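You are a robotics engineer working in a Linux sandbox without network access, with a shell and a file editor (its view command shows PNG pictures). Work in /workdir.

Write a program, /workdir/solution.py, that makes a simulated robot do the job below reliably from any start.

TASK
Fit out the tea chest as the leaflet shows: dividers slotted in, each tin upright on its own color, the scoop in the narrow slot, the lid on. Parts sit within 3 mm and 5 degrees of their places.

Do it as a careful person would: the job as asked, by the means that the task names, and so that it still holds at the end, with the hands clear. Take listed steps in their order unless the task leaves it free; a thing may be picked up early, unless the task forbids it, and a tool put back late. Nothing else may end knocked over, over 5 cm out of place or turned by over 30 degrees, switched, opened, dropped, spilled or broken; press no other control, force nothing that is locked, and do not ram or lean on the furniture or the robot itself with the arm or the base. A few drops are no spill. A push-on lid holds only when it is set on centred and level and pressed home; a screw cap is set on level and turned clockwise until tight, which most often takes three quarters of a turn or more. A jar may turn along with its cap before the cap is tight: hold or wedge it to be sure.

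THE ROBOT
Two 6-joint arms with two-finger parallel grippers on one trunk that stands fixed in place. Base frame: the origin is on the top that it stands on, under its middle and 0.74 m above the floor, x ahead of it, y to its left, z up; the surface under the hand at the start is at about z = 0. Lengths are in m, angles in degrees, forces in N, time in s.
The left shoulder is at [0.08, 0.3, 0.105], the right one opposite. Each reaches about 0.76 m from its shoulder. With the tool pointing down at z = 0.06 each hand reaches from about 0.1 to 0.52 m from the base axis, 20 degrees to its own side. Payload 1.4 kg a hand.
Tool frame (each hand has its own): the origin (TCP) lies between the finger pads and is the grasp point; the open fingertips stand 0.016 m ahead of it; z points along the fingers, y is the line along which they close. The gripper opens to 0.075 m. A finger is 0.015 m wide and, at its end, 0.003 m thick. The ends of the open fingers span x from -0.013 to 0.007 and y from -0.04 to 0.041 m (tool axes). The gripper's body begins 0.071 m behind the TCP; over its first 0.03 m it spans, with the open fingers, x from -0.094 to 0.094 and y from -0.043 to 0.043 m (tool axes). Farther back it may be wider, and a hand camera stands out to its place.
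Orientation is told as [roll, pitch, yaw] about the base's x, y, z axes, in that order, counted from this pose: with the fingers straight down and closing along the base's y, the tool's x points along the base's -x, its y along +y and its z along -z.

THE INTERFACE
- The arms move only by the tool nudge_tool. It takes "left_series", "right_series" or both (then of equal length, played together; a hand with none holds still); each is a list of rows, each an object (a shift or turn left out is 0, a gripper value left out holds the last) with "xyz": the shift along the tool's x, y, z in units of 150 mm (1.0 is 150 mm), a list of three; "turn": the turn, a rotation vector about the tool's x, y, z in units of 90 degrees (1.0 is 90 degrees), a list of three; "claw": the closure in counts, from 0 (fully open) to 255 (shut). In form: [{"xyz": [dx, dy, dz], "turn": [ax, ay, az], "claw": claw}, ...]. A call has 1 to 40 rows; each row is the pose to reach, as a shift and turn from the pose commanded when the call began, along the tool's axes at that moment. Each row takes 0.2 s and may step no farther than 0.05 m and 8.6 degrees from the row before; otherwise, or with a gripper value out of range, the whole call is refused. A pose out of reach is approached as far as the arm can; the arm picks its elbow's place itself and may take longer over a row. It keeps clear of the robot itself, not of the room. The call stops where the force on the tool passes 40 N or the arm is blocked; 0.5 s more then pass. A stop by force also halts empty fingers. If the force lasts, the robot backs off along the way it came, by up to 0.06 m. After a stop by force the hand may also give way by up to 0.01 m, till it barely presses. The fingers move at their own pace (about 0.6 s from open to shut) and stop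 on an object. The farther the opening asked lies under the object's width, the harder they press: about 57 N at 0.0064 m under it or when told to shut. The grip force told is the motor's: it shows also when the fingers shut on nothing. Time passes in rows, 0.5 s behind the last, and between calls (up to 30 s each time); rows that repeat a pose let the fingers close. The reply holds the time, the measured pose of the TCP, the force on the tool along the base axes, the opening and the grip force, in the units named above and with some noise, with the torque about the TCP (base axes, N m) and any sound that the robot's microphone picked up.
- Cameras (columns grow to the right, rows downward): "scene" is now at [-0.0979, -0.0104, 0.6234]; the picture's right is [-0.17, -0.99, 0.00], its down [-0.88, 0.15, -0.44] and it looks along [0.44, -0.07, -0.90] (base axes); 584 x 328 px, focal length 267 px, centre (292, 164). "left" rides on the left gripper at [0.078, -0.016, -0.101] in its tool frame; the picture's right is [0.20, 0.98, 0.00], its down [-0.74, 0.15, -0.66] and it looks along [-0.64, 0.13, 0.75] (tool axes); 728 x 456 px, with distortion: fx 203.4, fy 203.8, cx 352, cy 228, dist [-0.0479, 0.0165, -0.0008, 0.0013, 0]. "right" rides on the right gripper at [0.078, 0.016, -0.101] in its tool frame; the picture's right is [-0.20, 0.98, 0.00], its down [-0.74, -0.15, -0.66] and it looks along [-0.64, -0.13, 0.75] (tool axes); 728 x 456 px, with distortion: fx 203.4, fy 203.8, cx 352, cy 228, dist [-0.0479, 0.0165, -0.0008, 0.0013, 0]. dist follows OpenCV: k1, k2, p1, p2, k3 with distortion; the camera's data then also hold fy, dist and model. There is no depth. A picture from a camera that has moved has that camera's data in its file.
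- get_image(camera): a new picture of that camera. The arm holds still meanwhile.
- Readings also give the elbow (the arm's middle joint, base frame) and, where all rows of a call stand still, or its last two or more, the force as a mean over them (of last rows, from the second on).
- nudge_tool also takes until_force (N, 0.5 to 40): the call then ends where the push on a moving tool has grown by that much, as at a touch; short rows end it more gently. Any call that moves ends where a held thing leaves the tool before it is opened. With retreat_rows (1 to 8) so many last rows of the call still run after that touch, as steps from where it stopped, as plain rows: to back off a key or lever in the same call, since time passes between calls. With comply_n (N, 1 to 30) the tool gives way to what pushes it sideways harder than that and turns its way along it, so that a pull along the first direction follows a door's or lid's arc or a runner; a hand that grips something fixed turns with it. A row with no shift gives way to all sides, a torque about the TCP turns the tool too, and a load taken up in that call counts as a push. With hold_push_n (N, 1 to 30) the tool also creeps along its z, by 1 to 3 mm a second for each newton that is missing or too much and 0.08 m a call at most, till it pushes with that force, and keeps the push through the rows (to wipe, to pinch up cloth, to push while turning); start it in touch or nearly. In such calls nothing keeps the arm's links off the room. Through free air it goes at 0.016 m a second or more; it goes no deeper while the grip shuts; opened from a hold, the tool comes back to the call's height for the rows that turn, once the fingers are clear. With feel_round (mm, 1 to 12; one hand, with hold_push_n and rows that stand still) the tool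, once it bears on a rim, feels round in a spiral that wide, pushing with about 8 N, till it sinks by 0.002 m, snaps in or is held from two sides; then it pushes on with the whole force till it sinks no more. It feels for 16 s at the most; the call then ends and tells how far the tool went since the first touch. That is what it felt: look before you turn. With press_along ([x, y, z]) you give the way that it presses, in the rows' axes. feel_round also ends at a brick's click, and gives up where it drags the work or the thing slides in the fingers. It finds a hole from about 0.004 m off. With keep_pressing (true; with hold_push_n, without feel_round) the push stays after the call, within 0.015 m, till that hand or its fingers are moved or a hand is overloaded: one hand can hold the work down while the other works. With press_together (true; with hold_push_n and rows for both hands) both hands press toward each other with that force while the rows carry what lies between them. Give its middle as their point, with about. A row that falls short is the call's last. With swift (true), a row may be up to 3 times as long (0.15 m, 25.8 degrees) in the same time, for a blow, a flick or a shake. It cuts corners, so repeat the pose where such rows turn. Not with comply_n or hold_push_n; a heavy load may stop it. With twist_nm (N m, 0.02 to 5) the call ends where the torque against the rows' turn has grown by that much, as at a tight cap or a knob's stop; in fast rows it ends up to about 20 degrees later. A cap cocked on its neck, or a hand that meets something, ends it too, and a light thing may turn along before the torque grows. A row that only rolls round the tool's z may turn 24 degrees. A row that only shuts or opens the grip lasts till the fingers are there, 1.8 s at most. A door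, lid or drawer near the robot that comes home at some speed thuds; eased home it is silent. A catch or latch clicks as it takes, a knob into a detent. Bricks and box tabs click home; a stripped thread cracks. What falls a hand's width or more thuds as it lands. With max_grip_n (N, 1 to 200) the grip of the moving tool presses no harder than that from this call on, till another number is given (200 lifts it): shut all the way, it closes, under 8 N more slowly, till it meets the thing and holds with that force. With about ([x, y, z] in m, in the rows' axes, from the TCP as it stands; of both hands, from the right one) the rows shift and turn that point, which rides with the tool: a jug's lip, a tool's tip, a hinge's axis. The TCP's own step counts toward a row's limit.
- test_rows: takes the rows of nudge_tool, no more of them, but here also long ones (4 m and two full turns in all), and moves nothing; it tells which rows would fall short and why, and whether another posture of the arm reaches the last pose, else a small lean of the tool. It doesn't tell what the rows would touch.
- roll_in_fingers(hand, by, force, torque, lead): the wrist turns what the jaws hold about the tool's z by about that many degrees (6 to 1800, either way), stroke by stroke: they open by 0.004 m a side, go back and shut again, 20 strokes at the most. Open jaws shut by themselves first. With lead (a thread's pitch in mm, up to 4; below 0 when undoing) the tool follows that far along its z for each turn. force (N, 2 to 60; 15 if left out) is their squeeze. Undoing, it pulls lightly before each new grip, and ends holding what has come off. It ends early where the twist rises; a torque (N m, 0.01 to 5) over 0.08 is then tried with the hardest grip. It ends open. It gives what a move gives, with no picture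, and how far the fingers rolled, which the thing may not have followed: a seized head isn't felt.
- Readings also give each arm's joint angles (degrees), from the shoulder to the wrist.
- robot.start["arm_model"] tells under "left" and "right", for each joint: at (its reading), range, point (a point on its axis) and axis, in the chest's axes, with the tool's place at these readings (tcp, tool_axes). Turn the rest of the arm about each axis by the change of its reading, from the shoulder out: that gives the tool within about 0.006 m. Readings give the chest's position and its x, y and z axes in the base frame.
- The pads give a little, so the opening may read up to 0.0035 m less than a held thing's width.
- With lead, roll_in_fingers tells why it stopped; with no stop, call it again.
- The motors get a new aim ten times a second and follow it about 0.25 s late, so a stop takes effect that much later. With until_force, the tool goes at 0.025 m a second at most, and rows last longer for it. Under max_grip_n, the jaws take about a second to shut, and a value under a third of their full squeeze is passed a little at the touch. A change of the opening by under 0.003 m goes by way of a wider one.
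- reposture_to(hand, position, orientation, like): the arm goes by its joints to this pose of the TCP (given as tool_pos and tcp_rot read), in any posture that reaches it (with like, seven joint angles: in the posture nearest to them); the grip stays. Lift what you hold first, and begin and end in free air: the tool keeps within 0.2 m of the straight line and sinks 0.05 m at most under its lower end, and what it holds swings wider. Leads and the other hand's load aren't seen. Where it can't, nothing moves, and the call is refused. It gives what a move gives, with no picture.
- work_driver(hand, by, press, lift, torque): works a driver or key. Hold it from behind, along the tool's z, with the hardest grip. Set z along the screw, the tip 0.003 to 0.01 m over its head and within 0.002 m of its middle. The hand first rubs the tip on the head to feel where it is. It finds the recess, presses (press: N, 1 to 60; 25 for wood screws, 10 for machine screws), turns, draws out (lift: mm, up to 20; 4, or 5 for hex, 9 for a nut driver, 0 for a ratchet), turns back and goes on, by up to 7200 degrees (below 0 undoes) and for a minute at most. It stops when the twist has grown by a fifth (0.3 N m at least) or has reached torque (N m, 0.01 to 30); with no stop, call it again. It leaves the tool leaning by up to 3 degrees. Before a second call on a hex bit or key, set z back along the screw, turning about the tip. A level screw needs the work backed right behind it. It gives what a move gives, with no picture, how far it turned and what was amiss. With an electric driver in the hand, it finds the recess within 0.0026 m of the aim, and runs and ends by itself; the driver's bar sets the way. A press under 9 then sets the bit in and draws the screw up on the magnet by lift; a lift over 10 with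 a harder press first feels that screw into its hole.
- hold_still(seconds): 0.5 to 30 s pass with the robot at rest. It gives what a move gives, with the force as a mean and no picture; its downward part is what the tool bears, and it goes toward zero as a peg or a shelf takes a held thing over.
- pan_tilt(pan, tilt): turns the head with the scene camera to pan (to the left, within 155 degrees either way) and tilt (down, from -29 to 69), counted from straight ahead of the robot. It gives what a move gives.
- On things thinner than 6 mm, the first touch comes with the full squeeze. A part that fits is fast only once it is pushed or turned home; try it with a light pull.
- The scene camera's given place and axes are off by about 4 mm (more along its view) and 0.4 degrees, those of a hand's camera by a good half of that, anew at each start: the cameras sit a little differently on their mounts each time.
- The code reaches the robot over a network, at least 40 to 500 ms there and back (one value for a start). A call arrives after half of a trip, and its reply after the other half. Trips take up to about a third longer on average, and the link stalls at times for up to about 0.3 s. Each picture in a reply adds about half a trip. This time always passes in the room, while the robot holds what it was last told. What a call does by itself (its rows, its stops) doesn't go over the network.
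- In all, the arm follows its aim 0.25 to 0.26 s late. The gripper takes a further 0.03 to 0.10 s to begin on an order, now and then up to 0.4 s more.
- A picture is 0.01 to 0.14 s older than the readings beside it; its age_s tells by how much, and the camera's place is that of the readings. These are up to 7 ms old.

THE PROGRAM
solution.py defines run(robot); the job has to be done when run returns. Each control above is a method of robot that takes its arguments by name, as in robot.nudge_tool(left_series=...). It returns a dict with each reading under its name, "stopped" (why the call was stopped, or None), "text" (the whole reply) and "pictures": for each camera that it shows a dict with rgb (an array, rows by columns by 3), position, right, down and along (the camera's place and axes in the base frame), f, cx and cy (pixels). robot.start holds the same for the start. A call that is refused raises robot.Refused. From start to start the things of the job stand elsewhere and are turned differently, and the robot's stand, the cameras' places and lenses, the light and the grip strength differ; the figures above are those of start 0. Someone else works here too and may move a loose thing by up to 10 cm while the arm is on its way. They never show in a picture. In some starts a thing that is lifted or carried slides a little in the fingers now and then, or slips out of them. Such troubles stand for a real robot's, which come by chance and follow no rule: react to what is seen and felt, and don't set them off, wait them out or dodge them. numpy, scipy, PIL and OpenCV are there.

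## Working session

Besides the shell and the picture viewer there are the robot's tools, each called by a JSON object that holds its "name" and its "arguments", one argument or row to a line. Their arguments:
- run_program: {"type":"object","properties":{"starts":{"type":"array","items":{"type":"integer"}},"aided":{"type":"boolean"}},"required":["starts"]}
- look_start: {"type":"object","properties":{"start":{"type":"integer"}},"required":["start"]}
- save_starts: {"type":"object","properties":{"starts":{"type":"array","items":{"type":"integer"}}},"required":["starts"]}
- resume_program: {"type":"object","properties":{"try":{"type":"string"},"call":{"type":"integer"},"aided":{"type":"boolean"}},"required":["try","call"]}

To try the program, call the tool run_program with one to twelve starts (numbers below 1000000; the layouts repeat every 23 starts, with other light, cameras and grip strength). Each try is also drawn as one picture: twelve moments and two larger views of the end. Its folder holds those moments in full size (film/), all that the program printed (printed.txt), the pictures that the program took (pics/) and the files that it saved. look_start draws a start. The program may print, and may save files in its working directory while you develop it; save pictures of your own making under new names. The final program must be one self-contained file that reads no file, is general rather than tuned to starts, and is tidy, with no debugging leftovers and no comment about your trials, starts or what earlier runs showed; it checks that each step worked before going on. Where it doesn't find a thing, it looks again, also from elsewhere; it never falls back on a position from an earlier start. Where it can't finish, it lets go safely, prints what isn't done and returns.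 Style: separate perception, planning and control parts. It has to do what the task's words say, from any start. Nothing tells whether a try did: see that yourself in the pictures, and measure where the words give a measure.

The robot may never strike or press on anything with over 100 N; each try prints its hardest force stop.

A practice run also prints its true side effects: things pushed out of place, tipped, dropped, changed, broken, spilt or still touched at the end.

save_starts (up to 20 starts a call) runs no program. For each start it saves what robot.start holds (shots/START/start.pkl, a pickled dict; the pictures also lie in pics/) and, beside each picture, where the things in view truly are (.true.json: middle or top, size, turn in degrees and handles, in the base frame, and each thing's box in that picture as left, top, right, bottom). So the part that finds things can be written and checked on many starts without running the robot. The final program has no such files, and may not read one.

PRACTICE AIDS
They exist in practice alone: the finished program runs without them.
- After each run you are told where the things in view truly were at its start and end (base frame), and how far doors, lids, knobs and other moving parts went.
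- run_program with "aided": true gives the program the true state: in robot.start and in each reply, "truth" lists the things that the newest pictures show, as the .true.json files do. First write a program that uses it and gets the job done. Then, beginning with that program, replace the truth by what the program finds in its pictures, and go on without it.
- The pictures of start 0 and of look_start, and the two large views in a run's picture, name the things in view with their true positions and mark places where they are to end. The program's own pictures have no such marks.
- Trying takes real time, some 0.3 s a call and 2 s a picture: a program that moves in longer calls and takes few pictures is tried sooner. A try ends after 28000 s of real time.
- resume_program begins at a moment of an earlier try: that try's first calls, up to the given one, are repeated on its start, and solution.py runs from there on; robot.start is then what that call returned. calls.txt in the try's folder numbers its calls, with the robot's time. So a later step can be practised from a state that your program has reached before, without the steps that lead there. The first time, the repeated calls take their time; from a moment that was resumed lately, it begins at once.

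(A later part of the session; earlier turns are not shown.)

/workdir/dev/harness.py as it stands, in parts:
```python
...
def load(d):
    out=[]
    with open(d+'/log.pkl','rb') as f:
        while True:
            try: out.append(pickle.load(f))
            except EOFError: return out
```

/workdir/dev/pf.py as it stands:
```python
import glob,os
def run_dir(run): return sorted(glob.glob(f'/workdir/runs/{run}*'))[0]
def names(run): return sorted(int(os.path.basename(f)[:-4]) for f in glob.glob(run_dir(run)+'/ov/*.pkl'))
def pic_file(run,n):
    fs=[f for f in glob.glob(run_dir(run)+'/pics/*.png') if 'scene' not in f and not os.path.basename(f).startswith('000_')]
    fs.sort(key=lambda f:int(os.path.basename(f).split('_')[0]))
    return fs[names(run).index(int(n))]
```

```bash
cd /workdir; cat src/2b_eyes.py
```

```text
TABLE_AREA = ((0.0, 0.72), (-0.78, 0.75))

# Ways in which a part may have moved in the fingers: along the tool's x and z, and in pitch.
SWINGS = [(0, 0, pitch) for pitch in (0, 3, -3, 7, -7, 12, -12, 18, -18, 25, -25, 33, -33, 42, -42)]
SLIDES = [(0, 0, 0), (0, 0.005, 0), (0, 0, 7), (0, 0, -7), (0.005, 0, 0), (-0.005, 0, 0), (0, -0.004, 0),
          (0, 0.005, 7), (0, 0.005, -7), (0, 0.01, 0), (0, 0, 14), (0, 0, -14)]
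# How far a thing may be from its supposed pose if it stands on the table.
STANDING = [0.004, 0.004, 0.0001, 0.05 * DEG, 0.05 * DEG, 2 * DEG]
UPRIGHT = [0.006, 0.006, 0.0015, 0.4 * DEG, 0.4 * DEG, 2 * DEG]
FREELY = [0.006, 0.006, 0.006, 2 * DEG, 2 * DEG, 2 * DEG]
ANYHOW = [0.01, 0.01, 0.01, 8 * DEG, 8 * DEG, 8 * DEG]
ROUGHLY = [0.004, 0.004, 0.0005, 0.2 * DEG, 0.2 * DEG, 4 * DEG]
# The reaches within which a thing is sought, one after another.
NEARBY, WIDELY = (0, 0.01), (0, 0.04, 0.13)
# Shifts that help a fit off edges which only look like the right ones.
STEPS = np.vstack([np.zeros(3), 0.007 * np.eye(3), -0.007 * np.eye(3), 0.014 * X, -0.014 * X])


def around(frame, reach):
    return [(middle - reach, middle + reach) for middle in frame[:2, 3]]


def merit(fit):
    return fit.points * fit.support ** 2


def has_other_colour(view, thing, frame, blocked):
    """Whether a tin at a pose would show the colour of another beside its edges."""
    if thing.colour is None:
        return False
    edges = thing.shape.edges
    edges = edges[~hidden_by(thing.shape.solids, edges[:, :3], carry(inverse(frame), view.pose[:3, 3]))]
    spots = carry(frame, edges[:, :3] + 0.003 * edges[:, 6:9])
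    shares = {colour: view.share(colour, spots[view.shows(spots, blocked)]) for colour in CELLS}
    return max(shares.values()) > max(2 * shares[thing.colour], 0.25)


class Calibration:
    """A Kalman filter for the errors of an arm's joint readings (an offset each, and a sag that
    grows with the way from the home posture), and for the chest's x, y and yaw as that arm finds
    them.  It learns from things that stand level on the table, and from seeing the same chest out
    of different postures.  The readings give the tool's true place in the home posture, so the
    arm's foot is shifted to make up for the offsets there."""

    HOME = np.radians([0, 24.8, 73, 81.7, 0, 0])
    USUAL = np.r_[np.zeros(6), 0, 0.018, 0.009, 0.009, 0, 0]
    SPREAD = np.r_[np.radians([0.7, 1, 1, 2, 2, 3.5]), 1e-6, 0.016, 0.011, 0.02, 1e-6, 1e-6]
    DRIFT = np.diag(np.r_[np.radians([0.01, 0.04, 0.04, 0.1, 0.1, 0.04]), np.zeros(6), 0.0002, 0.0002, 0.05 * DEG] ** 2)

    def __init__(self, side):
        self.nominal, self.linkage = Linkage(side), Linkage(side)
        self.restart()

    def restart(self):
        self.state, self.doubt = np.r_[self.USUAL, np.zeros(3)], np.diag(np.r_[self.SPREAD, 1, 1, 1] ** 2)

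    def joints(self, reading, state=None):
        state = self.state if state is None else state
        return reading + state[:6] + state[6:12] * (reading - self.HOME)

    def reading(self, joints):
        return self.HOME + (joints - self.HOME - self.state[:6]) / (1 + self.state[6:12])

    def shift(self, state):
        return (self.nominal.tool(self.HOME) - self.nominal.tool(self.HOME + state[:6]))[:3, 3]

    def expect_chest(self, frame, reach):
        self.state[12:] = *frame[:2, 3], yaw_of(frame)
        self.doubt[12:], self.doubt[:, 12:] = 0, 0
        self.doubt[12:, 12:] = np.diag(np.square([reach, reach, reach / 0.4]))

    def learn(self, reading, in_tool, errors):
        """Takes in a thing's pose in the tool frame.  The errors are those of its height and lean,
        and for the chest also those of its place and yaw."""
        def misfit(state):
            seen = shifted(self.nominal.tool(self.joints(reading, state)), self.shift(state)) @ in_tool
            yaw = yaw_of(upright(yaw=-state[14]) @ seen)
            return np.r_[seen[2, 3], seen[:2, 2], carry(seen, RIM * Z)[:2] - state[12:14], yaw][:len(noise)]

        noise = np.diag(np.repeat(errors, [1, 2, 2, 1][:len(errors)]) ** 2)
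        self.doubt += self.DRIFT
        for _ in range(2):
            now = misfit(self.state)
            slopes = np.array([misfit(self.state + 1e-4 * unit) - now for unit in np.eye(len(self.state))]).T / 1e-4
            spread = slopes @ self.doubt @ slopes.T + noise
            if now[3:] @ np.linalg.solve(spread[3:, 3:], now[3:]) < 18:
                gain = self.doubt @ slopes.T @ np.linalg.inv(spread)
                self.state = self.state - gain @ now
                self.doubt -= gain @ slopes @ self.doubt
                break
            self.expect_chest(self.linkage.tool(self.joints(reading)) @ in_tool, 0.1)
        if np.linalg.norm((self.state[:12] - self.USUAL) / self.SPREAD) > 7.7:      # a wrong fit has misled it
            print("  CALIBRATION RESTART")  #DBG
            self.restart()
        self.linkage.base = self.nominal.base + self.shift(self.state)
        self.linkage.limits = self.joints(self.nominal.limits)


class Eyes:
    """Takes pictures, finds the things in them and keeps the workplace up to date."""

    def __init__(self, robot, arms, workplace):
        self.robot, self.arms, self.workplace = robot, arms, workplace
        self.mounts = {side: self.find_mount(arm) for side, arm in arms.items()}
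        self.overview = None

    def picture(self, camera):
        return View(self.robot.get_image(camera=camera)["pictures"][camera])

    def find_mount(self, arm):
        """Measures where the camera sits on the hand, by the open fingers in its picture."""
        view = View(self.robot.start["pictures"][arm.name])
        view.relative = np.log(view.relative)      # the fingers are dark
        fit = fit_shape(view, finger_shape(arm.side), arm.tool, [0.002] * 3 + [0.25 * DEG] * 3,
                        (8, 5, 3, 2, 1.5), view.pose)
        return inverse(fit.pose if fit.support > 0.5 else arm.tool) @ view.pose

    def block_robot(self, view, skip=None):
        bodies = [np.vstack([circle(0.042, z, 12) for z in (0, 0.03)]),
                  np.vstack([circle(0.018, z, 12) for z in (0, 0.42)])]
        for arm in self.arms.values():
            if arm is not skip:
                bodies += arm.linkage.bodies(arm.joints, arm.width)
            if arm.part is not None:
                bodies += arm.part.bodies(arm.tool @ arm.held)
        view.blocked = view.covered(bodies, 1)

    def scene_view(self, pan):
        self.robot.pan_tilt(pan=pan, tilt=57)
        view = self.picture("scene")
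        self.block_robot(view)
        return view

    def hand_view(self, arm):
        view = self.picture(arm.name)
        view.pose = arm.tool @ self.mounts[arm.side]
        view.block_hand(arm.tool, arm.width)
        if arm.part is not None:
            arm.part.pose = arm.tool @ arm.held
        return view

    def is_held(self, thing):
        return any(thing is arm.part for arm in self.arms.values())

    # ---- finding things roughly

    def sightings(self, view, thing, area=TABLE_AREA, step=0.003, count=1, blocked=None):
        """The best scores of a thing's pattern, with their poses, where no other thing stands."""
        others = self.workplace.leaflets if thing.astray else self.workplace.others(thing)
        taken = [(other.pose, other.blocks) for other in others
                 if other not in thing.contents and not self.is_held(other)]
        found = [(score, frame @ stance) for stance, pattern, yaws in thing.searches
                 for score, frame in scan(view, pattern, area, step, yaws, count, taken, blocked)]
        return sorted(found, key=lambda sighting: -sighting[0])[:12 * count]

    def best_sighting(self, view, thing):
        """Searches the whole table.  The edges of the thing's shape add to the score of its pattern.
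        Places near its last one count for more, and those that were tried in vain for less."""
        def weighed(score, frame):
            if score > 0.4:
                score += 0.6 * fit_shape(view, thing.shape, frame, ROUGHLY, (3, 2, 1.5)).support
            if thing.measured is not None and gap_between(frame, thing.measured)[0] < 0.13:
                score += 0.15
            tries = sum(np.linalg.norm((frame - place)[:2, 3]) < 0.03 for place in thing.refuted)
            return score - 0.2 * min(tries, 2), frame

        return max((weighed(*sighting) for sighting in self.sightings(view, thing, count=4 + 4 * len(thing.refuted))),
                   key=first_item)

    def find_leaflets(self, view):
        avoid = []
        for _ in range(3):
            leaflet = Leaflet()
            score, leaflet.pose = scan(view, leaflet.pattern, ((0.3, 0.65), (-1.0, 1.1)), 0.005, leaflet.yaws,
                                       1, avoid)[0]
            if score > 0.35:
                self.workplace.leaflets.append(leaflet)
                avoid.append((leaflet.pose, np.array([block(box(-0.4, 0.4, -0.42, 0.42, 0, 0.1))])))

    def keep_overview(self, view):
        """Keeps a scene picture, with the known things marked, to tell where the table is bare."""
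        view.blocked = view.covered([thing.outline(thing.pose) for thing in self.workplace.others()], 4)
        self.overview = view

    def is_bare(self, points):
        view = self.overview
        spots = np.rint(view.pixels(points[view.shows(points)])).astype(int)
        return (view.likeness("table")[spots[:, 1], spots[:, 0]] < 0.4).sum() < 0.2 * len(points)

    def check_neighbours(self, view, thing):
        """Looks whether the loose things near a thing still stand where they did."""
        for other in self.workplace.others(thing):
            near = np.linalg.norm(other.pose[:2, 3] - thing.pose[:2, 3]) < 0.25
            if near and not self.is_held(other) and self.workplace.holder(other) is other \
                    and not (other.astray or isinstance(other, Leaflet)):
                score, frame = self.sightings(view, other, around(other.pose, 0.12))[0]
                if score > other.likely and gap_between(frame, other.pose)[0] > 0.007:
                    other.move_to(other.alike(frame))

    # ---- measuring them

    def hiding(self, view, thing):
        """The pixels in which a thing may be hidden by others, apart from what stands in it."""
        eye, holder, bodies = view.pose[:3, 3], self.workplace.holder(thing), []
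        for other in [] if thing.astray else self.workplace.others(thing):
            nearer = np.linalg.norm(other.pose[:2, 3] - eye[:2]) < np.linalg.norm(thing.pose[:2, 3] - eye[:2])
            if other is holder or other in holder.contents:
                if isinstance(other, Tin) and thing is not holder and (nearer or not isinstance(thing, Tin)):
                    bodies.append(carry(other.pose, Tin.upper_part))
            elif self.is_held(other) or nearer:
                bodies += other.bodies(other.pose)
        return view.covered(bodies, 3)

    def in_sight(self, arm, tool, thing):
        """How much of a thing's landmarks the camera would see past the hand and its load."""
        view = View(self.robot.start["pictures"][arm.name])
        view.pose = tool @ self.mounts[arm.side]
        view.block_hand(tool, arm.width)
        view.blocked = view.covered(arm.part.bodies(tool @ arm.held), 3)
        return view.shows(carry(thing.pose, thing.landmarks.edges[:, :3])).mean()

    def by_landmarks(self, view, thing, guess):
        return fit_shape(view, thing.landmarks, guess, FREELY, (16, 10, 6, 4, 2.5, 1.5),
                         blocked=self.hiding(view, thing))

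    def measure(self, view, thing, reach):
        """The best fit of a thing's shape, within a reach of the place where it is thought to be."""
        blocked, shape = self.hiding(view, thing), thing.shape
        tins = [carry(seat, Tin.upper_part) for part, seat in thing.contents.items() if isinstance(part, Tin)]
        radii = (10, 6, 4, 2.5, 1.5, 1.5)[not (thing.astray and reach):]
        spread = ANYHOW if thing.astray else UPRIGHT if isinstance(thing, Divider) else FREELY

        def best_fit(guesses):
            fits = [fit_shape(view, shape, guess, spread, radii,
                              blocked=blocked | view.covered([carry(guess, tin) for tin in tins], 3))
                    for guess in guesses]
            return max((fit for fit in fits if not has_other_colour(view, thing, fit.pose, blocked)), key=merit,
                       default=Fit(thing.pose, 0, 0))

        if not reach:
            fit = best_fit([thing.pose])
        else:
            sightings = self.sightings(view, thing, around(thing.pose, reach), 0.002, 5, blocked)
            guesses = [thing.pose] + [frame for score, frame in sightings if score > 0.5 * thing.likely]
            if thing.landmarks:
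                guesses += [self.by_landmarks(view, thing, guess).pose for guess in guesses]
            fit = best_fit(guesses + [thing.pose @ upright(*step) for step in STEPS[1:]])
            for others in ([upright(), *thing.lookalikes], [upright()]):
                fit = best_fit([fit.pose @ other @ upright(*step) for step in STEPS for other in others])
        return fit._replace(pose=thing.alike(fit.pose))

    def measure_nearby(self, view, thing):
        return max((self.measure(view, thing, reach) for reach in NEARBY), key=merit)

    def survey(self, arm, view):
        """Notes the chest's pose with respect to the hand.  A lid on it tells that pose instead."""
        chest, lid = self.workplace.chest, self.workplace.lid
        if lid in chest.contents:
            fit = self.measure_nearby(view, lid)
            if fit.support < 0.35:
                raise Lost(lid)
            seen = fit.pose @ inverse(chest.contents[lid] @ lid.offset)
        else:
            seen, lid.tries = self.locate(arm, view, chest), 0
            if lid.astray:      # it may have pushed them
                self.check_tins(view, seen)
        arm.survey = arm.reading, inverse(arm.tool) @ seen

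    def locate(self, arm, view, thing, reaches=WIDELY):
        """Measures a thing that stands on the table, and with it the arm's errors.  Gives the
        thing's pose as seen, which is exact with respect to the hand.  A thing that is only sought
        nearby has just been measured, so a new place has to fit clearly better."""
        fit, doubt = Fit(thing.pose, 0, 0), 1.4 if reaches == NEARBY else 1
        for reach in reaches:
            option = self.measure(view, thing, reach)
            fit = option if merit(option) > doubt * merit(fit) else fit
            distance, angle = gap_between(fit.pose, thing.pose)
            if fit.support > (0.6 if distance < 0.003 else 0.7):
                break
        enough = 0.38 if distance < 0.005 and angle < 10 * DEG else thing.enough
        if fit.support < enough or fit.points < 20 or (lean_of(fit.pose) > 9 * DEG and not thing.astray):
            raise Lost(thing)
        if thing.astray:
            thing.pose, thing.measured, thing.refuted = fit.pose, fit.pose, []
            return fit.pose
        in_tool = inverse(arm.tool) @ fit.pose
        arm.calibration.learn(arm.reading, in_tool, np.multiply(thing.errors, 1 + 8 * ramp(fit.support, 0.6, 0.45)))
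        view.pose = arm.tool @ self.mounts[arm.side]
        if arm.part is not None:
            arm.part.pose = arm.tool @ arm.held
        seen = arm.tool @ in_tool
        thing.move_to(stood_up(seen, thing.top))
        thing.measured, thing.refuted = thing.pose, []
        if thing.slim:
            thing.pose = seen = fit_shape(view, thing.shape, thing.pose, STANDING,
                                          blocked=self.hiding(view, thing)).pose
            e = inverse(seen) @ arm.tool @ in_tool  #DBG
            print("      free vs standing", (e[:3, 3] * 1000).round(1), np.degrees(turn_of(e)).round(1))  #DBG
        return seen

    @staticmethod
    def shows_paint(view, fallen, frame, walls):
        """Whether a fallen tin's colour shows where it would at a pose, and not where its steel would."""
        eye, back = view.pose[:3, 3], inverse(walls[0])

        def share_at(spots, ways):
            spots = carry(frame, spots)
            facing = ((eye - spots) * (ways @ frame[:3, :3].T)).sum(1) > 0.25 * np.linalg.norm(eye - spots, axis=1)
            spots = spots[facing & view.shows(spots) & ~hidden_by(walls[1], carry(back, spots), carry(back, eye))]
            return view.share(fallen.paint, spots)

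        return share_at(*fallen.coloured) > 0.45 and share_at(*fallen.bare) < 0.65

    def locate_fallen(self, view, fallen, reaches):
        """Measures a tin that may lie anyhow, also in or on the chest."""
        walls = self.workplace.chest.pose, self.workplace.chest.walls

        def best_fit(guesses):
            fits = [Fit(guess, 0, 0) for guess in guesses]
            for stage, radii in enumerate([(10, 6, 4, 2.5), (4, 2.5, 1.5, 1.5)]):
                fits = [fit_shape(view, fallen.shapes_at(fit.pose)[stage], fit.pose, ANYHOW, radii, walls=walls)
                        for fit in fits]
            return next((fit for fit in sorted(fits, key=merit, reverse=True)
                         if self.workplace.could_lie(fallen, fit.pose)
                         and self.shows_paint(view, fallen, fit.pose, walls)), Fit(fallen.pose, 0, 0))

        fit = best_fit([fallen.pose @ upright(*step) for step in STEPS])
        if reaches != NEARBY and not (fallen.is_found and merit(fit) > 30):
            area = around(fallen.pose, 0.22 if fallen.refuted else 0.16)
            guesses = [frame for _, frame in self.sightings(view, fallen, area, count=20)
                       if self.workplace.could_lie(fallen, frame, 0.008)]
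            fit = max(fit, best_fit(guesses[:70]), key=merit)
            fit = max(fit, best_fit([fit.pose @ other @ upright(*step) for step in STEPS
                                     for other in (upright(), *fallen.lookalikes)]), key=merit)
        confirmed = fallen.is_found and stray(fallen.core, fallen.alike(fit.pose), fallen.pose) < 0.012
        print(f"    [{view.name}] {fallen.name} sup {fit.support:.2f} n {fit.points} merit {merit(fit):.0f}", (carry(fit.pose, TIN_RADIUS * Z) * 1000).round(), round(np.degrees(np.arcsin(fit.pose[2, 0]))), confirmed)  #DBG
        view.items.append((fallen.shape, inverse(view.pose) @ fit.pose)) if hasattr(view, "items") else None  #DBG
        self.last_fit = fit  #DBG
        if merit(fit) < (12 if confirmed else 28):
            raise Lost(fallen)
        fallen.pose = fallen.measured = fallen.alike(fit.pose)
        fallen.is_found, fallen.refuted = True, []
        return fallen.pose

    def has_fallen(self, view, tin):
        """Looks whether a tin has fallen over, and if so notes how it lies."""
        tin.drop(tin.pose)
        try:
            self.locate_fallen(view, tin.fallen, WIDELY)
        except Lost:
            tin.fallen = None
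        return tin.fallen is not None

    def locate_within(self, view, part, holder, seen):
        """Measures a part that stands in the chest or the rest, which was seen at a pose."""
        guess = seen @ inverse(holder.pose) @ part.pose
        fit = fit_shape(view, part.shape, guess, part.leeway, (4, 2.5, 1.5, 1.5), blocked=self.hiding(view, part),
                        walls=(seen, holder.shape.solids))
        view.items.append((part.shape, inverse(view.pose) @ fit.pose))  #DBG
        e = inverse(seen @ holder.contents[part]) @ fit.pose  #DBG
        print(f"    [{view.name}] {part.name} within sup {fit.support:.2f} n {fit.points}", (e[:3, 3] * 1000).round(2), np.degrees(turn_of(e)).round(1))  #DBG
        return fit

    def check_tins(self, view, seen):
        """Measures the tins that show well in the chest, as the fingers may have pushed them aside."""
        chest = self.workplace.chest
        for tin in chest.tins:
            fit = self.locate_within(view, tin, chest, seen)
            if fit.support > 0.6 and fit.points > 30:
                tin.offset = inverse(seen @ chest.contents[tin]) @ fit.pose
        chest.move_to(chest.pose)

    def locate_part(self, arm, view, part, reaches=WIDELY):
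        """Measures a part wherever it stands.  Gives its pose and that of its holder, as seen."""
        holder = self.workplace.holder(part)
        if isinstance(part, FallenTin):
            return (self.locate_fallen(view, part, reaches),) * 2
        if holder is part:
            return (self.locate(arm, view, part, reaches),) * 2
        if isinstance(part, Lid):
            frame = holder.pose if arm.survey is None else arm.surveyed_chest
            fit = self.measure_nearby(view, part)
        else:
            frame = self.locate(arm, view, holder, reaches)
            fit = self.locate_within(view, part, holder, frame)
        if fit.support < 0.35:
            raise Lost(part)
        part.offset, part.refuted = inverse(frame @ holder.contents[part]) @ fit.pose, []
        holder.move_to(holder.pose)
        return fit.pose, frame

    def locate_held(self, arm, view):
        """Looks whether the part has swung between the pads or slid along them, and if so
        measures it anew.  It takes clearer signs to believe in a slide."""
        part, chest = arm.part, self.workplace.chest
        before, pads = arm.tool @ arm.held, arm.tool @ pose(position=0.006 * Z)
        walls = None if chest.pose is None else (chest.pose, chest.walls)

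        def best_fit(give, starts):
            return max((fit_shape(view, part.shape, before, give, (4, 2.5, 1.5, 1.5), pads,
                                  np.array([x, 0, z, 0, pitch * DEG, 0]), walls=walls)
                        for x, z, pitch in starts), key=merit)

        fit = fit_shape(view, part.shape, before, 0.05 * part.give, (1.5,), pads, walls=walls)
        tries = 1 if fit.support > 0.7 else 12 if fit.support > 0.35 else None
        options = [(best_fit(part.give * [0.08, 1, 0.08, 1, 1, 1], SWINGS[:tries]), 1),
                   (best_fit(part.give, SLIDES[:tries]), 1.6)]
        print(f"    [{view.name}] held {fit.support:.2f} n {fit.points}", *[f"| {o.support:.2f} n {o.points} {((inverse(pads) @ o.pose @ inverse(before) @ pads)[:3, 3] * 1000).round(1)} {np.degrees(turn_of(inverse(pads) @ o.pose @ inverse(before) @ pads)).round(1)}" for o, _ in options])  #DBG
        for option, doubt in options:
            if option.points > fit.points + 9 * doubt and option.support > fit.support + 0.1 * doubt \
                    and view.apart(part.shape, fit.pose, option.pose) > part.jitter * doubt:
                fit, arm.held = option, inverse(arm.tool) @ option.pose
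                print("     MOVED", doubt)  #DBG
        free = options[-1][0]
        if free.support > max(0.45, fit.support - 0.05):
            arm.held = blend(arm.held, inverse(arm.tool) @ free.pose, part.trust)
        part.pose = arm.tool @ arm.held
        return fit.support > 0.25
```

```bash
cd /workdir/runs; for r in 054_start304 054_start315 054_start322 054_start312; do echo "#### $r"; awk '/== MODE/{c++} c>=1' $r/trace.txt | grep -v "free vs" | cut -c1-170 | awk '/SETBACK/{print; s++; if(s>=1) exit; next} {print}' | tail -14; done; ls 054_start315; head -c 600 054_start315/calls.txt
```

```text
#### 054_start304
== MODE 0
  plan scoop 1  8.66
    [050] chest r0 sup 0.89 n 942 d [-0.5  0.1 -0.5] [-0.   0.   0.1]
    [050] scoop within sup 0.88 n 112 [-0.69 -0.54  0.12] [ 0.2 -0.1  0.6]
    [052] chest r0 sup 0.92 n 844 d [-0.2 -0.3 -0.1] [-0.  -0.1  0. ]
    [052] scoop within sup 0.88 n 108 [-0.65 -0.44  0.21] [ 0.2 -0.1  0.5]
SETBACK the fingers missed the scoop
#### 054_start315
== MODE 0
  plan scoop 1  10.9
    [040] chest r0 sup 0.91 n 849 d [1.9 0.3 1.1] [-0.1 -0.1  0.3]
    [040] scoop within sup 0.77 n 107 [-0.56 -1.95 -0.03] [-0.2  0.1 -0.6]
    [042] chest r0 sup 0.83 n 725 d [-0.2 -0.7  0.6] [-0.1 -0.  -0.1]
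    [042] scoop within sup 0.79 n 64 [-0.69 -1.56 -0.03] [-0.3  0.2 -0. ]
SETBACK the fingers missed the scoop
#### 054_start322
    [103] chest r0 sup 0.94 n 736 d [ 0.1 -0.1 -0.3] [ 0.1  0.1 -0. ]
   sink 1 [0.   1.16 0.58] [ 0.01  0.21 -0.03] top 0.9 chest [ 235.2 -174.3] 90.6
    [106] chest r0 sup 0.91 n 900 d [-0.6  0.3  0.6] [ 0.1  0.  -0. ]
    [106] scoop within sup 0.92 n 79 [ 0.15 -1.74  0.03] [ 0.1  0.  -0.4]
  PLACED [ 0.15 -1.74  0.03] [ 0.11  0.03 -0.44]
== MODE 2
  plan scoop -1  9.91
    [108] chest r0 sup 0.88 n 914 d [ 0.6 -0.7 -0. ] [-0.1 -0.  -0. ]
    [108] scoop within sup 0.81 n 91 [ 0.23 -1.66  0.04] [ 0.2  0.1 -0.4]
    [110] chest r0 sup 0.94 n 808 d [ 0.1  0.2 -0.3] [ 0.1 -0.   0.1]
    [110] scoop within sup 0.88 n 70 [ 0.12 -1.39  0.07] [ 0.3  0.2 -0.2]
    [112] chest r0 sup 0.95 n 812 d [-0.2  0.3 -0.1] [0. 0. 0.]
    [112] scoop within sup 0.86 n 63 [ 0.12 -1.56  0.09] [ 0.4  0.2 -0.4]
SETBACK the fingers missed the scoop
#### 054_start312
== MODE 0
  plan scoop -1  9.53
    [078] chest r0 sup 0.91 n 857 d [ 0.4 -0.1 -0.3] [-0.  -0.1 -0. ]
    [078] scoop within sup 0.93 n 124 [-1.01  1.22  0.  ] [-0.  -0.1 -0.2]
    [080] chest r0 sup 0.89 n 793 d [ 0.1  0.1 -0.2] [ 0.1 -0.1 -0.1]
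    [080] scoop within sup 0.83 n 97 [-0.89  1.42  0.01] [-0.1 -0.2 -0.4]
    [082] chest r0 sup 0.91 n 793 d [-0.  -0.3 -0.2] [-0. -0.  0.]
    [082] scoop within sup 0.83 n 101 [-0.86  1.07 -0.02] [-0.1 -0.2  0. ]
    [084] chest r0 sup 0.89 n 793 d [-0.1  0.4 -0.2] [ 0.1 -0.   0.1]
    [084] scoop within sup 0.89 n 107 [-0.85  1.06 -0.02] [-0.1 -0.2  0.1]
  !! 86 stopped in row 1 (right hand): the force on the tool passed its limit at 40 N (the readings are from after the stop); the commanded pose is now the measured one
SETBACK the right arm was stopped: stopped in row 1 (right hand): the force on the tool passed its limit at 40 N (the readings are from after the stop); the commanded pos
calls.txt
film
film.png
log.pkl
ov
pics
printed.txt
solution.py
trace.txt
1 1.0 s reposture_to
2 8.9 s nudge_tool
3 9.9 s reposture_to
4 17.8 s nudge_tool
5 19.3 s pan_tilt
6 19.6 s get_image
7 21.7 s pan_tilt
8 22.0 s get_image
9 23.8 s pan_tilt
10 24.1 s get_image
11 53.7 s nudge_tool
12 55.1 s nudge_tool
13 55.5 s get_image
14 59.1 s nudge_tool
15 59.4 s get_image
16 61.7 s nudge_tool
17 63.2 s nudge_tool
18 63.5 s get_image
19 66.8 s nudge_tool
20 71.5 s nudge_tool
21 71.8 s get_image
22 76.3 s nudge_tool
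23 76.7 s get_image
24 80.0 s nudge_tool
25 80.3 s get_image
26 84.3 s nudge_tool
27 84.6 s get_image
28 87.2 s nudge_tool
29 87.5 s get_image
30 89.2 s nudge_
```

```bash
cd /workdir; cat dev/exp_rel.py; cat dev/wrapper.py; cat dev/debug.py; grep -n "def scoop_shape" -A28 src/1_parts.py; grep -n "def chest_shape" -A45 src/1_parts.py; sed -n 1,40p src/1_parts.py
```

```text
"""practice only: ways of letting go"""
from lib import *
import lib
def main(robot):
    job=Job(robot); w=job.workplace
    job.find([job.chest,w.lid,w.rest,*w.tins,w.scoop])
    mode={'m':0}
    def let_go(self,opening,rise):
        width=self.width; self.part=None
        if mode['m']&1:
            c=lambda o:int(np.clip(round(255*(1-o/self.OPEN)),0,255))
            rows=[{'claw':c(width-0.0005)}]*3+[{'claw':c(opening)}]*2
            self.note(self.robot.nudge_tool(**{self.name+'_series':rows}))
        else: self.set_fingers(opening)
        self.glide(shifted(self.tool,rise*Z))
    Arm.let_go=let_go
    for part in (w.scoop,):
        print('==',part.name); job.fit_in(part)
        for k in range(16):
            mode['m']=k%4; Fitting.HOVER=0.0 if k&2 else 0.0012
            print('== MODE',mode['m'])
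            try:
                leg=job.planner.next_leg(part); a=job.arms[leg.side]; g=inverse(part.pose)@leg.start
                job.approach(a,part,g); job.pick(a,part,g); job.seat(a,part)
            except Setback as e:
                print('SETBACK',e); job.recover(True); job.fit_in(part)
    job.withdraw()
import sys; sys.path.insert(0,'/workdir/dev')
import debug
def run(robot): debug.go(robot)
"""dev wrapper: runs the src program with logging and overlays"""
import lib, time, traceback, os, pickle
from lib import *
from harness import Spy
def go(robot, main=None):
    out0=sys.stdout; sys.stdout=open("trace.txt","w",buffering=1)
    spy=Spy(robot); os.makedirs('ov',exist_ok=True); t0=time.time()
    pic0=Eyes.picture
    def picture(self,camera):
        p=self.robot.get_image(camera=camera)['pictures'][camera]; v=View(p); v.pic=p; v.cam=camera; v.name=f'{spy._n:03d}'; v.items=[]; return v
    Eyes.picture=picture
    last={}
    hv0=Eyes.hand_view
    def hand_view(self,arm):
        v=hv0(self,arm); rs=[o.robot for o in (self,*self.arms.values())]
        for o in (self,*self.arms.values()): o.robot=None
        ov,self.overview=self.overview,None
        pickle.dump((self,arm.side,{k:x for k,x in v.pic.items() if k!='rgb'}),open(f'ov/{v.name}.pkl','wb'))
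        self.overview=ov
        for o in (self,*self.arms.values()): o.robot=spy
        return v
    Eyes.hand_view=hand_view
    def flush():
        v=last.pop('v',None)
        if v is not None and v.items:
            cv2.imwrite(f'ov/{v.name}.jpg',overlay(v,v.items,2,blocked=v.blocked),[1,88])
    def add(v,shape,T):
        if last.get('v') is not v: flush()
        last['v']=v; v.items.append((shape,T))
    m0=Eyes.measure
    def measure(self,view,thing,reach):
        f=m0(self,view,thing,reach); add(view,thing.shape,f.pose@np.eye(4)); view.items[-1]=(thing.shape,inverse(view.pose)@f.pose)
        d=inverse(thing.pose)@f.pose
        print(f'    [{view.name}] {thing.name} r{reach} sup {f.support:.2f} n {f.points} d',(d[:3,3]*1000).round(1),np.degrees(turn_of(d)).round(1)); return f
    Eyes.measure=measure
    w0=Eyes.locate_within
    def locate_within(self,view,*a):
        if last.get('v') is not view: flush()
        last['v']=view; return w0(self,view,*a)
    Eyes.locate_within=locate_within
    lf0=Eyes.locate_fallen
    def locate_fallen(self,view,*a):
        if last.get('v') is not view: flush()
        last['v']=view; return lf0(self,view,*a)
    Eyes.locate_fallen=locate_fallen
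    h0=Eyes.locate_held
    def locate_held(self,arm,view,*a,**k):
        try: return h0(self,arm,view,*a,**k)
        finally: add(view,arm.part.shape,inverse(view.pose)@arm.tool@arm.held)
    Eyes.locate_held=locate_held
    ov0=overlay
    def flush():
        v=last.pop('v',None)
        if v is not None and v.items:
            cv2.imwrite(f'ov/{v.name}.jpg',ov0(v,[(s,v.pose@T) for s,T in v.items],2),[1,88])
    try: (main or lib.run)(spy)
    except Exception: traceback.print_exc(file=sys.stdout)
    flush(); print("real time",round(time.time()-t0)); sys.stdout=out0

def resumed(robot,run,n):
    """the job as it was when hand picture n was taken"""
    eyes,arm,v=replay(run,n)
    job=Job.__new__(Job); job.eyes=eyes; job.workplace=eyes.workplace; job.chest=eyes.workplace.chest; job.arms=eyes.arms
    for o in (eyes,*eyes.arms.values()): o.robot=robot
    job.planner=Planner(job.workplace,{s:a.linkage for s,a in eyes.arms.items()},lambda p: eyes.overview is None or eyes.is_bare(p))
    robot.start={'pictures':{arm.name:v.pic for arm in eyes.arms.values()}}
    return job,arm
188:def scoop_shape():
189-    tint = TINTS["scoop"]
190-    handle = rounded_block(-0.075, BOWL + 0.004, HANDLE_HALF, HANDLE_TOP, 0.0035, (0.003, 0.0007))
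191-    bowl = rounded_block(BOWL, 0.075, 0.015, 0.018, 0.0125, (0.0085, 0.0003))
192-    return Shape([loop(oval(BOWL + 0.0026, 0.0726, 0.0125, 0.0184, 0.011), -PALE)], [(handle, tint), (bowl, tint)])
193-
194-
195-def lid_shape():
196-    edges = [rectangle(0, 0, LID_TOP, 0.0713, 0.0648),
197-             rectangle(0, 0, 0.04, 0.095, 0.0885, leniency=1),
198-             rectangle(0, 0, 0, 0.095, 0.0885, -PALE)]
199-    return Shape(edges, solids=[box(-0.095, 0.095, -0.0885, 0.0885, 0, 0.04)])
200-
201-
202-# A pattern lists likenesses, each with a weight and the spots where it is expected.
203-
204-
205-def moved_pattern(pattern, frame):
206-    return [(name, weight, carry(frame, spots)) for name, weight, spots in pattern]
207-
208-
209-def frame_spots(half_x, half_y, z, count=9):
210-    xs, ys = np.linspace(-half_x, half_x, count), np.linspace(-half_y, half_y, count)
211-    return np.vstack([grid(xs, [-half_y, half_y], [z]), grid([-half_x, half_x], ys[1:-1], [z])])
212-
213-
214-def chest_pattern(filled):
215-    pattern = [("bright", 0.6, frame_spots(0.087, 0.081, RIM)),
216-               ("bright", 0.2, grid(np.linspace(-0.07, 0.07, 8), [-0.0367], [RIM])),
110:def chest_shape(filled=()):
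111-    """The chest; the patches of the filled cells are covered."""
112-    inner, back, front, groove = 0.0832, 0.0767, -0.0327, 0.003
113-    lip_x, lip_y, slot_half = 0.0899, 0.0834, 0.018
114-    top = RIM - 0.0004
115-    edges = [rectangle(0, 0, top, lip_x, lip_y),
116-             rectangle(0, 0, LEDGE, 0.095, 0.0885, -PALE),
117-             rectangle(0, 0, 0, 0.095, 0.0885, -PALE),
118-             rectangle(0, SLOT_Y, top, inner, slot_half, -PALE)]
119-    for colour in CELLS:
120-        if colour not in filled:
121-            edges += [rectangle(*cell_centre(colour), FLOOR, 0.0222, 0.0222),
122-                      rectangle(*cell_centre(colour), FLOOR, 0.0195, 0.0195, -PALE)]
123-    walls = [(s * X, s * inner * X, Y, [front, CELLS_Y, back]) for s in (-1, 1)]
124-    walls += [(s * Y, y * Y, X, [-inner, -PITCH / 2, PITCH / 2, inner])
125-              for s, y in ((1, back), (-1, front))]
126-    for out, face, along, stops in walls:
127-        for i, (a, b) in enumerate(zip(stops, stops[1:])):
128-            a, b = a + groove * (i > 0), b - groove * (i < len(stops) - 2)
129-            edges.append(line(face + a * along + top * Z, face + b * along + top * Z, out))
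130-        for stop in stops[1:-1]:
131-            for s in (-1, 1):
132-                mouth = face + (stop + s * groove) * along + top * Z
133-                edges += [line(mouth, mouth + 0.004 * out, s * along),
134-                          line(mouth, mouth - 0.033 * Z, s * along)]
135-    solids = [box(-0.095, 0.095, -0.0885, 0.0885, 0, FLOOR),
136-              box(-lip_x, lip_x, back, lip_y, 0, top),
137-              box(-lip_x, lip_x, SLOT_Y + slot_half, front, 0, top),
138-              box(-lip_x, lip_x, -lip_y, SLOT_Y - slot_half, 0, top)]
139-    for s in (-1, 1):
140-        solids += [box(s * inner, s * lip_x, -lip_y, lip_y, 0, top),
141-                   box(s * lip_x, s * 0.095, -0.0885, 0.0885, 0, LEDGE),
142-                   box(-0.095, 0.095, s * lip_y, s * 0.0885, 0, LEDGE)]
143-    return Shape(edges, solids=solids)
144-
145-
146-def divider_shape(half_length, top_notches=(), bottom_notches=()):
147-    """On top, a darker strip of end grain shows at each end and beside each notch."""
148-    half, top, notch, grain = DIVIDER_HALF, DIVIDER_HEIGHT, 0.0029, 0.00125
149-
150-    def pieces(notches):
151-        stops = [-half_length] + [x + s * notch for x in notches for s in (-1, 1)] + [half_length]
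152-        return list(zip(stops[::2], stops[1::2]))
153-
154-    def across(x, side):
155-        return line([x, -half, top], [x, half, top], side * X, PALE, IN_SHADOW, 0.002)

# ======================================================================================
# What the things look like.  Each has its origin in the middle of its foot.
# ======================================================================================

FLOOR, LEDGE, RIM = 0.008, 0.039, 0.046      # heights in the chest
PITCH, CELLS_Y, SLOT_Y = 0.057, 0.022, -0.0587
TIN_RADIUS, TIN_TOP, TIN_HEIGHT = 0.0235, 0.0219, 0.060      # the top's radius is that of its colour
TIN_BAND = (0.0048, 0.0445)      # a tin's side shows its colour between these heights
LYING = pose(turn(np.pi / 2 * Y), [-TIN_HEIGHT / 2, 0, TIN_RADIUS])      # a fallen tin, with its cap toward x
DIVIDER_HEIGHT, DIVIDER_HALF = 0.038, 0.0025
REST_PITCH, REST_TOP = 0.036, 0.008
LID_TOP, KNOB_TOP, KNOB_RADIUS = 0.0415, 0.064, 0.011
HANDLE_HALF, HANDLE_TOP, BOWL = 0.0065, 0.017, 0.019      # the scoop's bowl begins at that x

# The leaflet's cells, as (column, row), in the order of its steps.
CELLS = {"blue": (1, 1), "green": (0, 1), "red": (-1, 1),
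         "black": (1, -1), "purple": (0, -1), "yellow": (-1, -1)}

# Mixes of red, green and blue (relative to the table) in which a thing stands out.  Those of the
# colours are zero or less for the table, for steel and for white.
PALE = np.array([1, 1, 1]) / 3
TINTS = {"red": np.array([0.9, -0.5, -0.4]), "green": np.array([-0.85, 1.0, -0.2]),
         "blue": np.array([-0.9, 0.0, 0.66]), "yellow": np.array([0.4, 0.4, -0.8]),
         "purple": np.array([0.2, -1.0, 0.68]), "black": -PALE,
         "scoop": np.array([1.0, 0.1, -1.1])}
IN_SHADOW = 0.6      # leniency for edges that a shadow can turn from light to dark


def cell_centre(colour):
    column, row = CELLS[colour]
    return np.array([column * PITCH, CELLS_Y + row * PITCH / 2])


def line(start, end, side, tint=PALE, leniency=0.0, spacing=0.004):
    """Samples of a straight edge, one row each: place, direction, the side on which the tint is
    stronger, the tint, and how much any other change of colour counts as well."""
    start, end = np.array(start, float), np.array(end, float)
    length = np.linalg.norm(end - start)
    along = (end - start) / length
```

```bash
cd /workdir/dev; cat > t98.py <<'E'
from lib import *
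import glob,os
for run,a,b in (('054_start304',50,58),('054_start315',40,48),('054_start322',110,118),('054_start312',82,88)):
    L=pickle.load(open(run_dir(run)+'/log.pkl','rb'))
    print(run,type(L),len(L))
    break
e=L[50]; print(type(e), e.keys() if hasattr(e,'keys') else [type(x) for x in e])
E
python3 t98.py; cat harness.py
```

```text
054_start304 <class 'tuple'> 4
import pickle, time, numpy as np
class Spy:
    """Wraps the robot and records every call."""
    def __init__(s,robot):
        s._r=robot; s.start=robot.start; s.Refused=robot.Refused
        s._f=open('log.pkl','wb'); s._n=0; s._dump('start',{},robot.start)
    def _dump(s,name,kw,r):
        r=dict(r); r['pictures']={c:{k:v for k,v in p.items() if k!='rgb'} for c,p in r.get('pictures',{}).items()}
        pickle.dump((s._n,name,kw,r),s._f); s._f.flush()
    def note(s,tag,data):
        pickle.dump((s._n,'note',tag,data),s._f); s._f.flush()
    def __getattr__(s,name):
        f=getattr(s._r,name)
        def g(**kw):
            s._n+=1
            if s._n>900: raise RuntimeError('dev cap')
            r=f(**kw); s._dump(name,kw,r)
            for l in r.get('text','').split('\n'):
                if any(w in l.lower() for w in ('sound','heard','stopped','reach','left the')): print(f'  !! {s._n}',l[:200])
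            return r
        return g
def load(d):
    out=[]
    with open(d+'/log.pkl','rb') as f:
        while True:
            try: out.append(pickle.load(f))
            except EOFError: return outTraceback (most recent call last):
  File "/workdir/dev/t98.py", line 7, in <module>
    e=L[50]; print(type(e), e.keys() if hasattr(e,'keys') else [type(x) for x in e])
      ~^^^^
IndexError: tuple index out of range
```

```bash
cd /workdir/dev; cat > t98.py <<'E'
from lib import *
import harness
for run,a,b,s in (('054_start304',49,57,'left'),('054_start315',39,47,'left'),('054_start322',109,117,'right'),('054_start312',81,88,'right')):
    L=harness.load(run_dir(run)); print(run)
    for n,name,kw,r in L:
        if a<=n<=b and name!='note':
            print(n,name,len(kw.get(s+'_series',[])),[x.get('claw') for x in kw.get(s+'_series',[])[:1]],r.get(s+'_tool_pos'),r.get(s+'_tcp_rot'),'w',r.get(s+'_width'),'F',r.get(s+'_contact_force'),r.get(s+'_grip_force'))
E
python3 t98.py; ls ../runs/054_start304/pics | sed -n 15,30p
```

```text
054_start304
49 nudge_tool 9 [197] [0.2844, 0.0762, 0.104] [-0.1, 4.5, -5.9] w 0.0172 F [-5.3, 2.9, -1.1] 0.1
50 get_image 0 [] None None w None F None None
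51 nudge_tool 9 [None] [0.2841, 0.0758, 0.0578] [-0.3, 4.5, -5.7] w 0.0172 F [-3.7, 1.2, 0.7] 0.1
52 get_image 0 [] None None w None F None None
53 nudge_tool 6 [None] [0.2815, 0.0768, 0.0412] [-1.3, 5.0, -6.0] w 0.0168 F [2.7, 0.2, 19.6] 0.1
54 nudge_tool 2 [255] [0.281, 0.0769, 0.0417] [-1.3, 5.3, -6.3] w 0.0 F [-0.1, 2.6, 19.2] 39.9
55 nudge_tool 2 [241] [0.2809, 0.0762, 0.0418] [-1.8, 5.3, -6.2] w 0.004 F [1.8, 0.4, 19.9] 0.4
56 nudge_tool 14 [None] [0.2826, 0.0763, 0.1284] [-2.0, 5.1, -6.2] w 0.004 F [3.8, -3.4, 1.4] 0.0
57 nudge_tool 9 [197] [0.285, 0.0759, 0.1051] [-0.3, 4.5, -5.8] w 0.0172 F [-1.5, 1.1, 1.9] 0.1
054_start315
39 nudge_tool 9 [197] [0.3624, 0.0509, 0.1028] [2.0, -5.9, 6.3] w 0.0173 F [6.6, -6.2, 2.5] 0.1
40 get_image 0 [] None None w None F None None
41 nudge_tool 9 [None] [0.3626, 0.0508, 0.0567] [1.5, -5.9, 6.3] w 0.0173 F [0.1, -0.3, 2.7] 0.1
42 get_image 0 [] None None w None F None None
43 nudge_tool 6 [None] [0.359, 0.0515, 0.0402] [1.3, -4.9, 6.6] w 0.0173 F [1.9, 1.1, 18.4] 0.0
44 nudge_tool 2 [255] [0.3588, 0.0515, 0.0403] [1.0, -4.8, 6.7] w 0.0 F [2.3, -0.3, 20.2] 38.1
45 nudge_tool 2 [241] [0.3592, 0.05, 0.0402] [0.4, -4.8, 7.0] w 0.0048 F [3.5, -0.9, 19.5] 3.2
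46 nudge_tool 14 [None] [0.3604, 0.05, 0.1242] [0.2, -5.0, 7.1] w 0.0041 F [-5.0, 2.7, -3.3] 0.0
47 nudge_tool 8 [197] [0.3632, 0.0509, 0.1027] [1.7, -5.8, 7.0] w 0.017 F [6.0, -5.5, 2.1] 0.1
054_start322
109 nudge_tool 9 [None] [0.2951, -0.1753, 0.0564] [3.2, -0.8, 90.2] w 0.0166 F [0.7, -1.4, 1.5] 0.1
110 get_image 0 [] None None w None F None None
111 nudge_tool 8 [None] [0.2941, -0.1776, 0.0548] [3.1, -0.9, 90.3] w 0.0166 F [-0.3, -2.1, 1.0] 0.1
112 get_image 0 [] None None w None F None None
113 nudge_tool 6 [None] [0.2902, -0.1807, 0.0364] [3.5, 0.8, 90.0] w 0.0164 F [-3.3, 3.8, 24.9] 0.0
114 nudge_tool 2 [255] [0.2902, -0.1814, 0.0362] [3.4, 1.0, 89.7] w 0.0 F [-2.2, 3.2, 25.4] 38.9
115 nudge_tool 2 [241] [0.2915, -0.1816, 0.037] [2.9, 1.4, 89.7] w 0.0046 F [-1.0, 1.8, 25.5] 3.6
116 nudge_tool 14 [None] [0.2926, -0.1811, 0.1245] [2.3, 1.3, 89.7] w 0.004 F [-4.1, -4.5, -2.2] 0.0
117 nudge_tool 9 [197] [0.2934, -0.1766, 0.1013] [3.6, -0.7, 90.3] w 0.017 F [0.6, -0.8, 2.3] 0.2
054_start312
81 nudge_tool 8 [None] [0.2733, -0.2171, 0.0557] [2.6, 1.1, 83.3] w 0.017 F [-1.6, -0.9, 1.5] 0.1
82 get_image 0 [] None None w None F None None
83 nudge_tool 8 [None] [0.2744, -0.2172, 0.0557] [2.4, 1.1, 84.0] w 0.017 F [0.5, -1.4, 1.7] 0.0
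84 get_image 0 [] None None w None F None None
85 nudge_tool 6 [None] [0.2702, -0.2195, 0.0373] [2.8, 2.3, 83.8] w 0.0166 F [-1.2, 2.4, 25.8] 0.0
86 nudge_tool 2 [255] [0.2715, -0.2194, 0.0401] [2.3, 2.4, 83.5] w 0.0038 F [-4.5, 1.5, 10.8] 0.1
87 nudge_tool 2 [228] [0.2699, -0.2193, 0.0406] [2.8, 2.4, 83.4] w 0.0077 F [-2.1, 0.1, 7.3] 0.2
88 nudge_tool 13 [None] [0.27, -0.2193, 0.125] [2.8, 2.4, 83.5] w 0.0077 F [-0.9, -0.5, -3.7] 0.0
019_left.json
019_left.png
021_left.json
021_left.png
025_left.json
025_left.png
029_left.json
029_left.png
037_left.json
037_left.png
039_left.json
039_left.png
043_left.json
043_left.png
047_left.json
047_left.png
```

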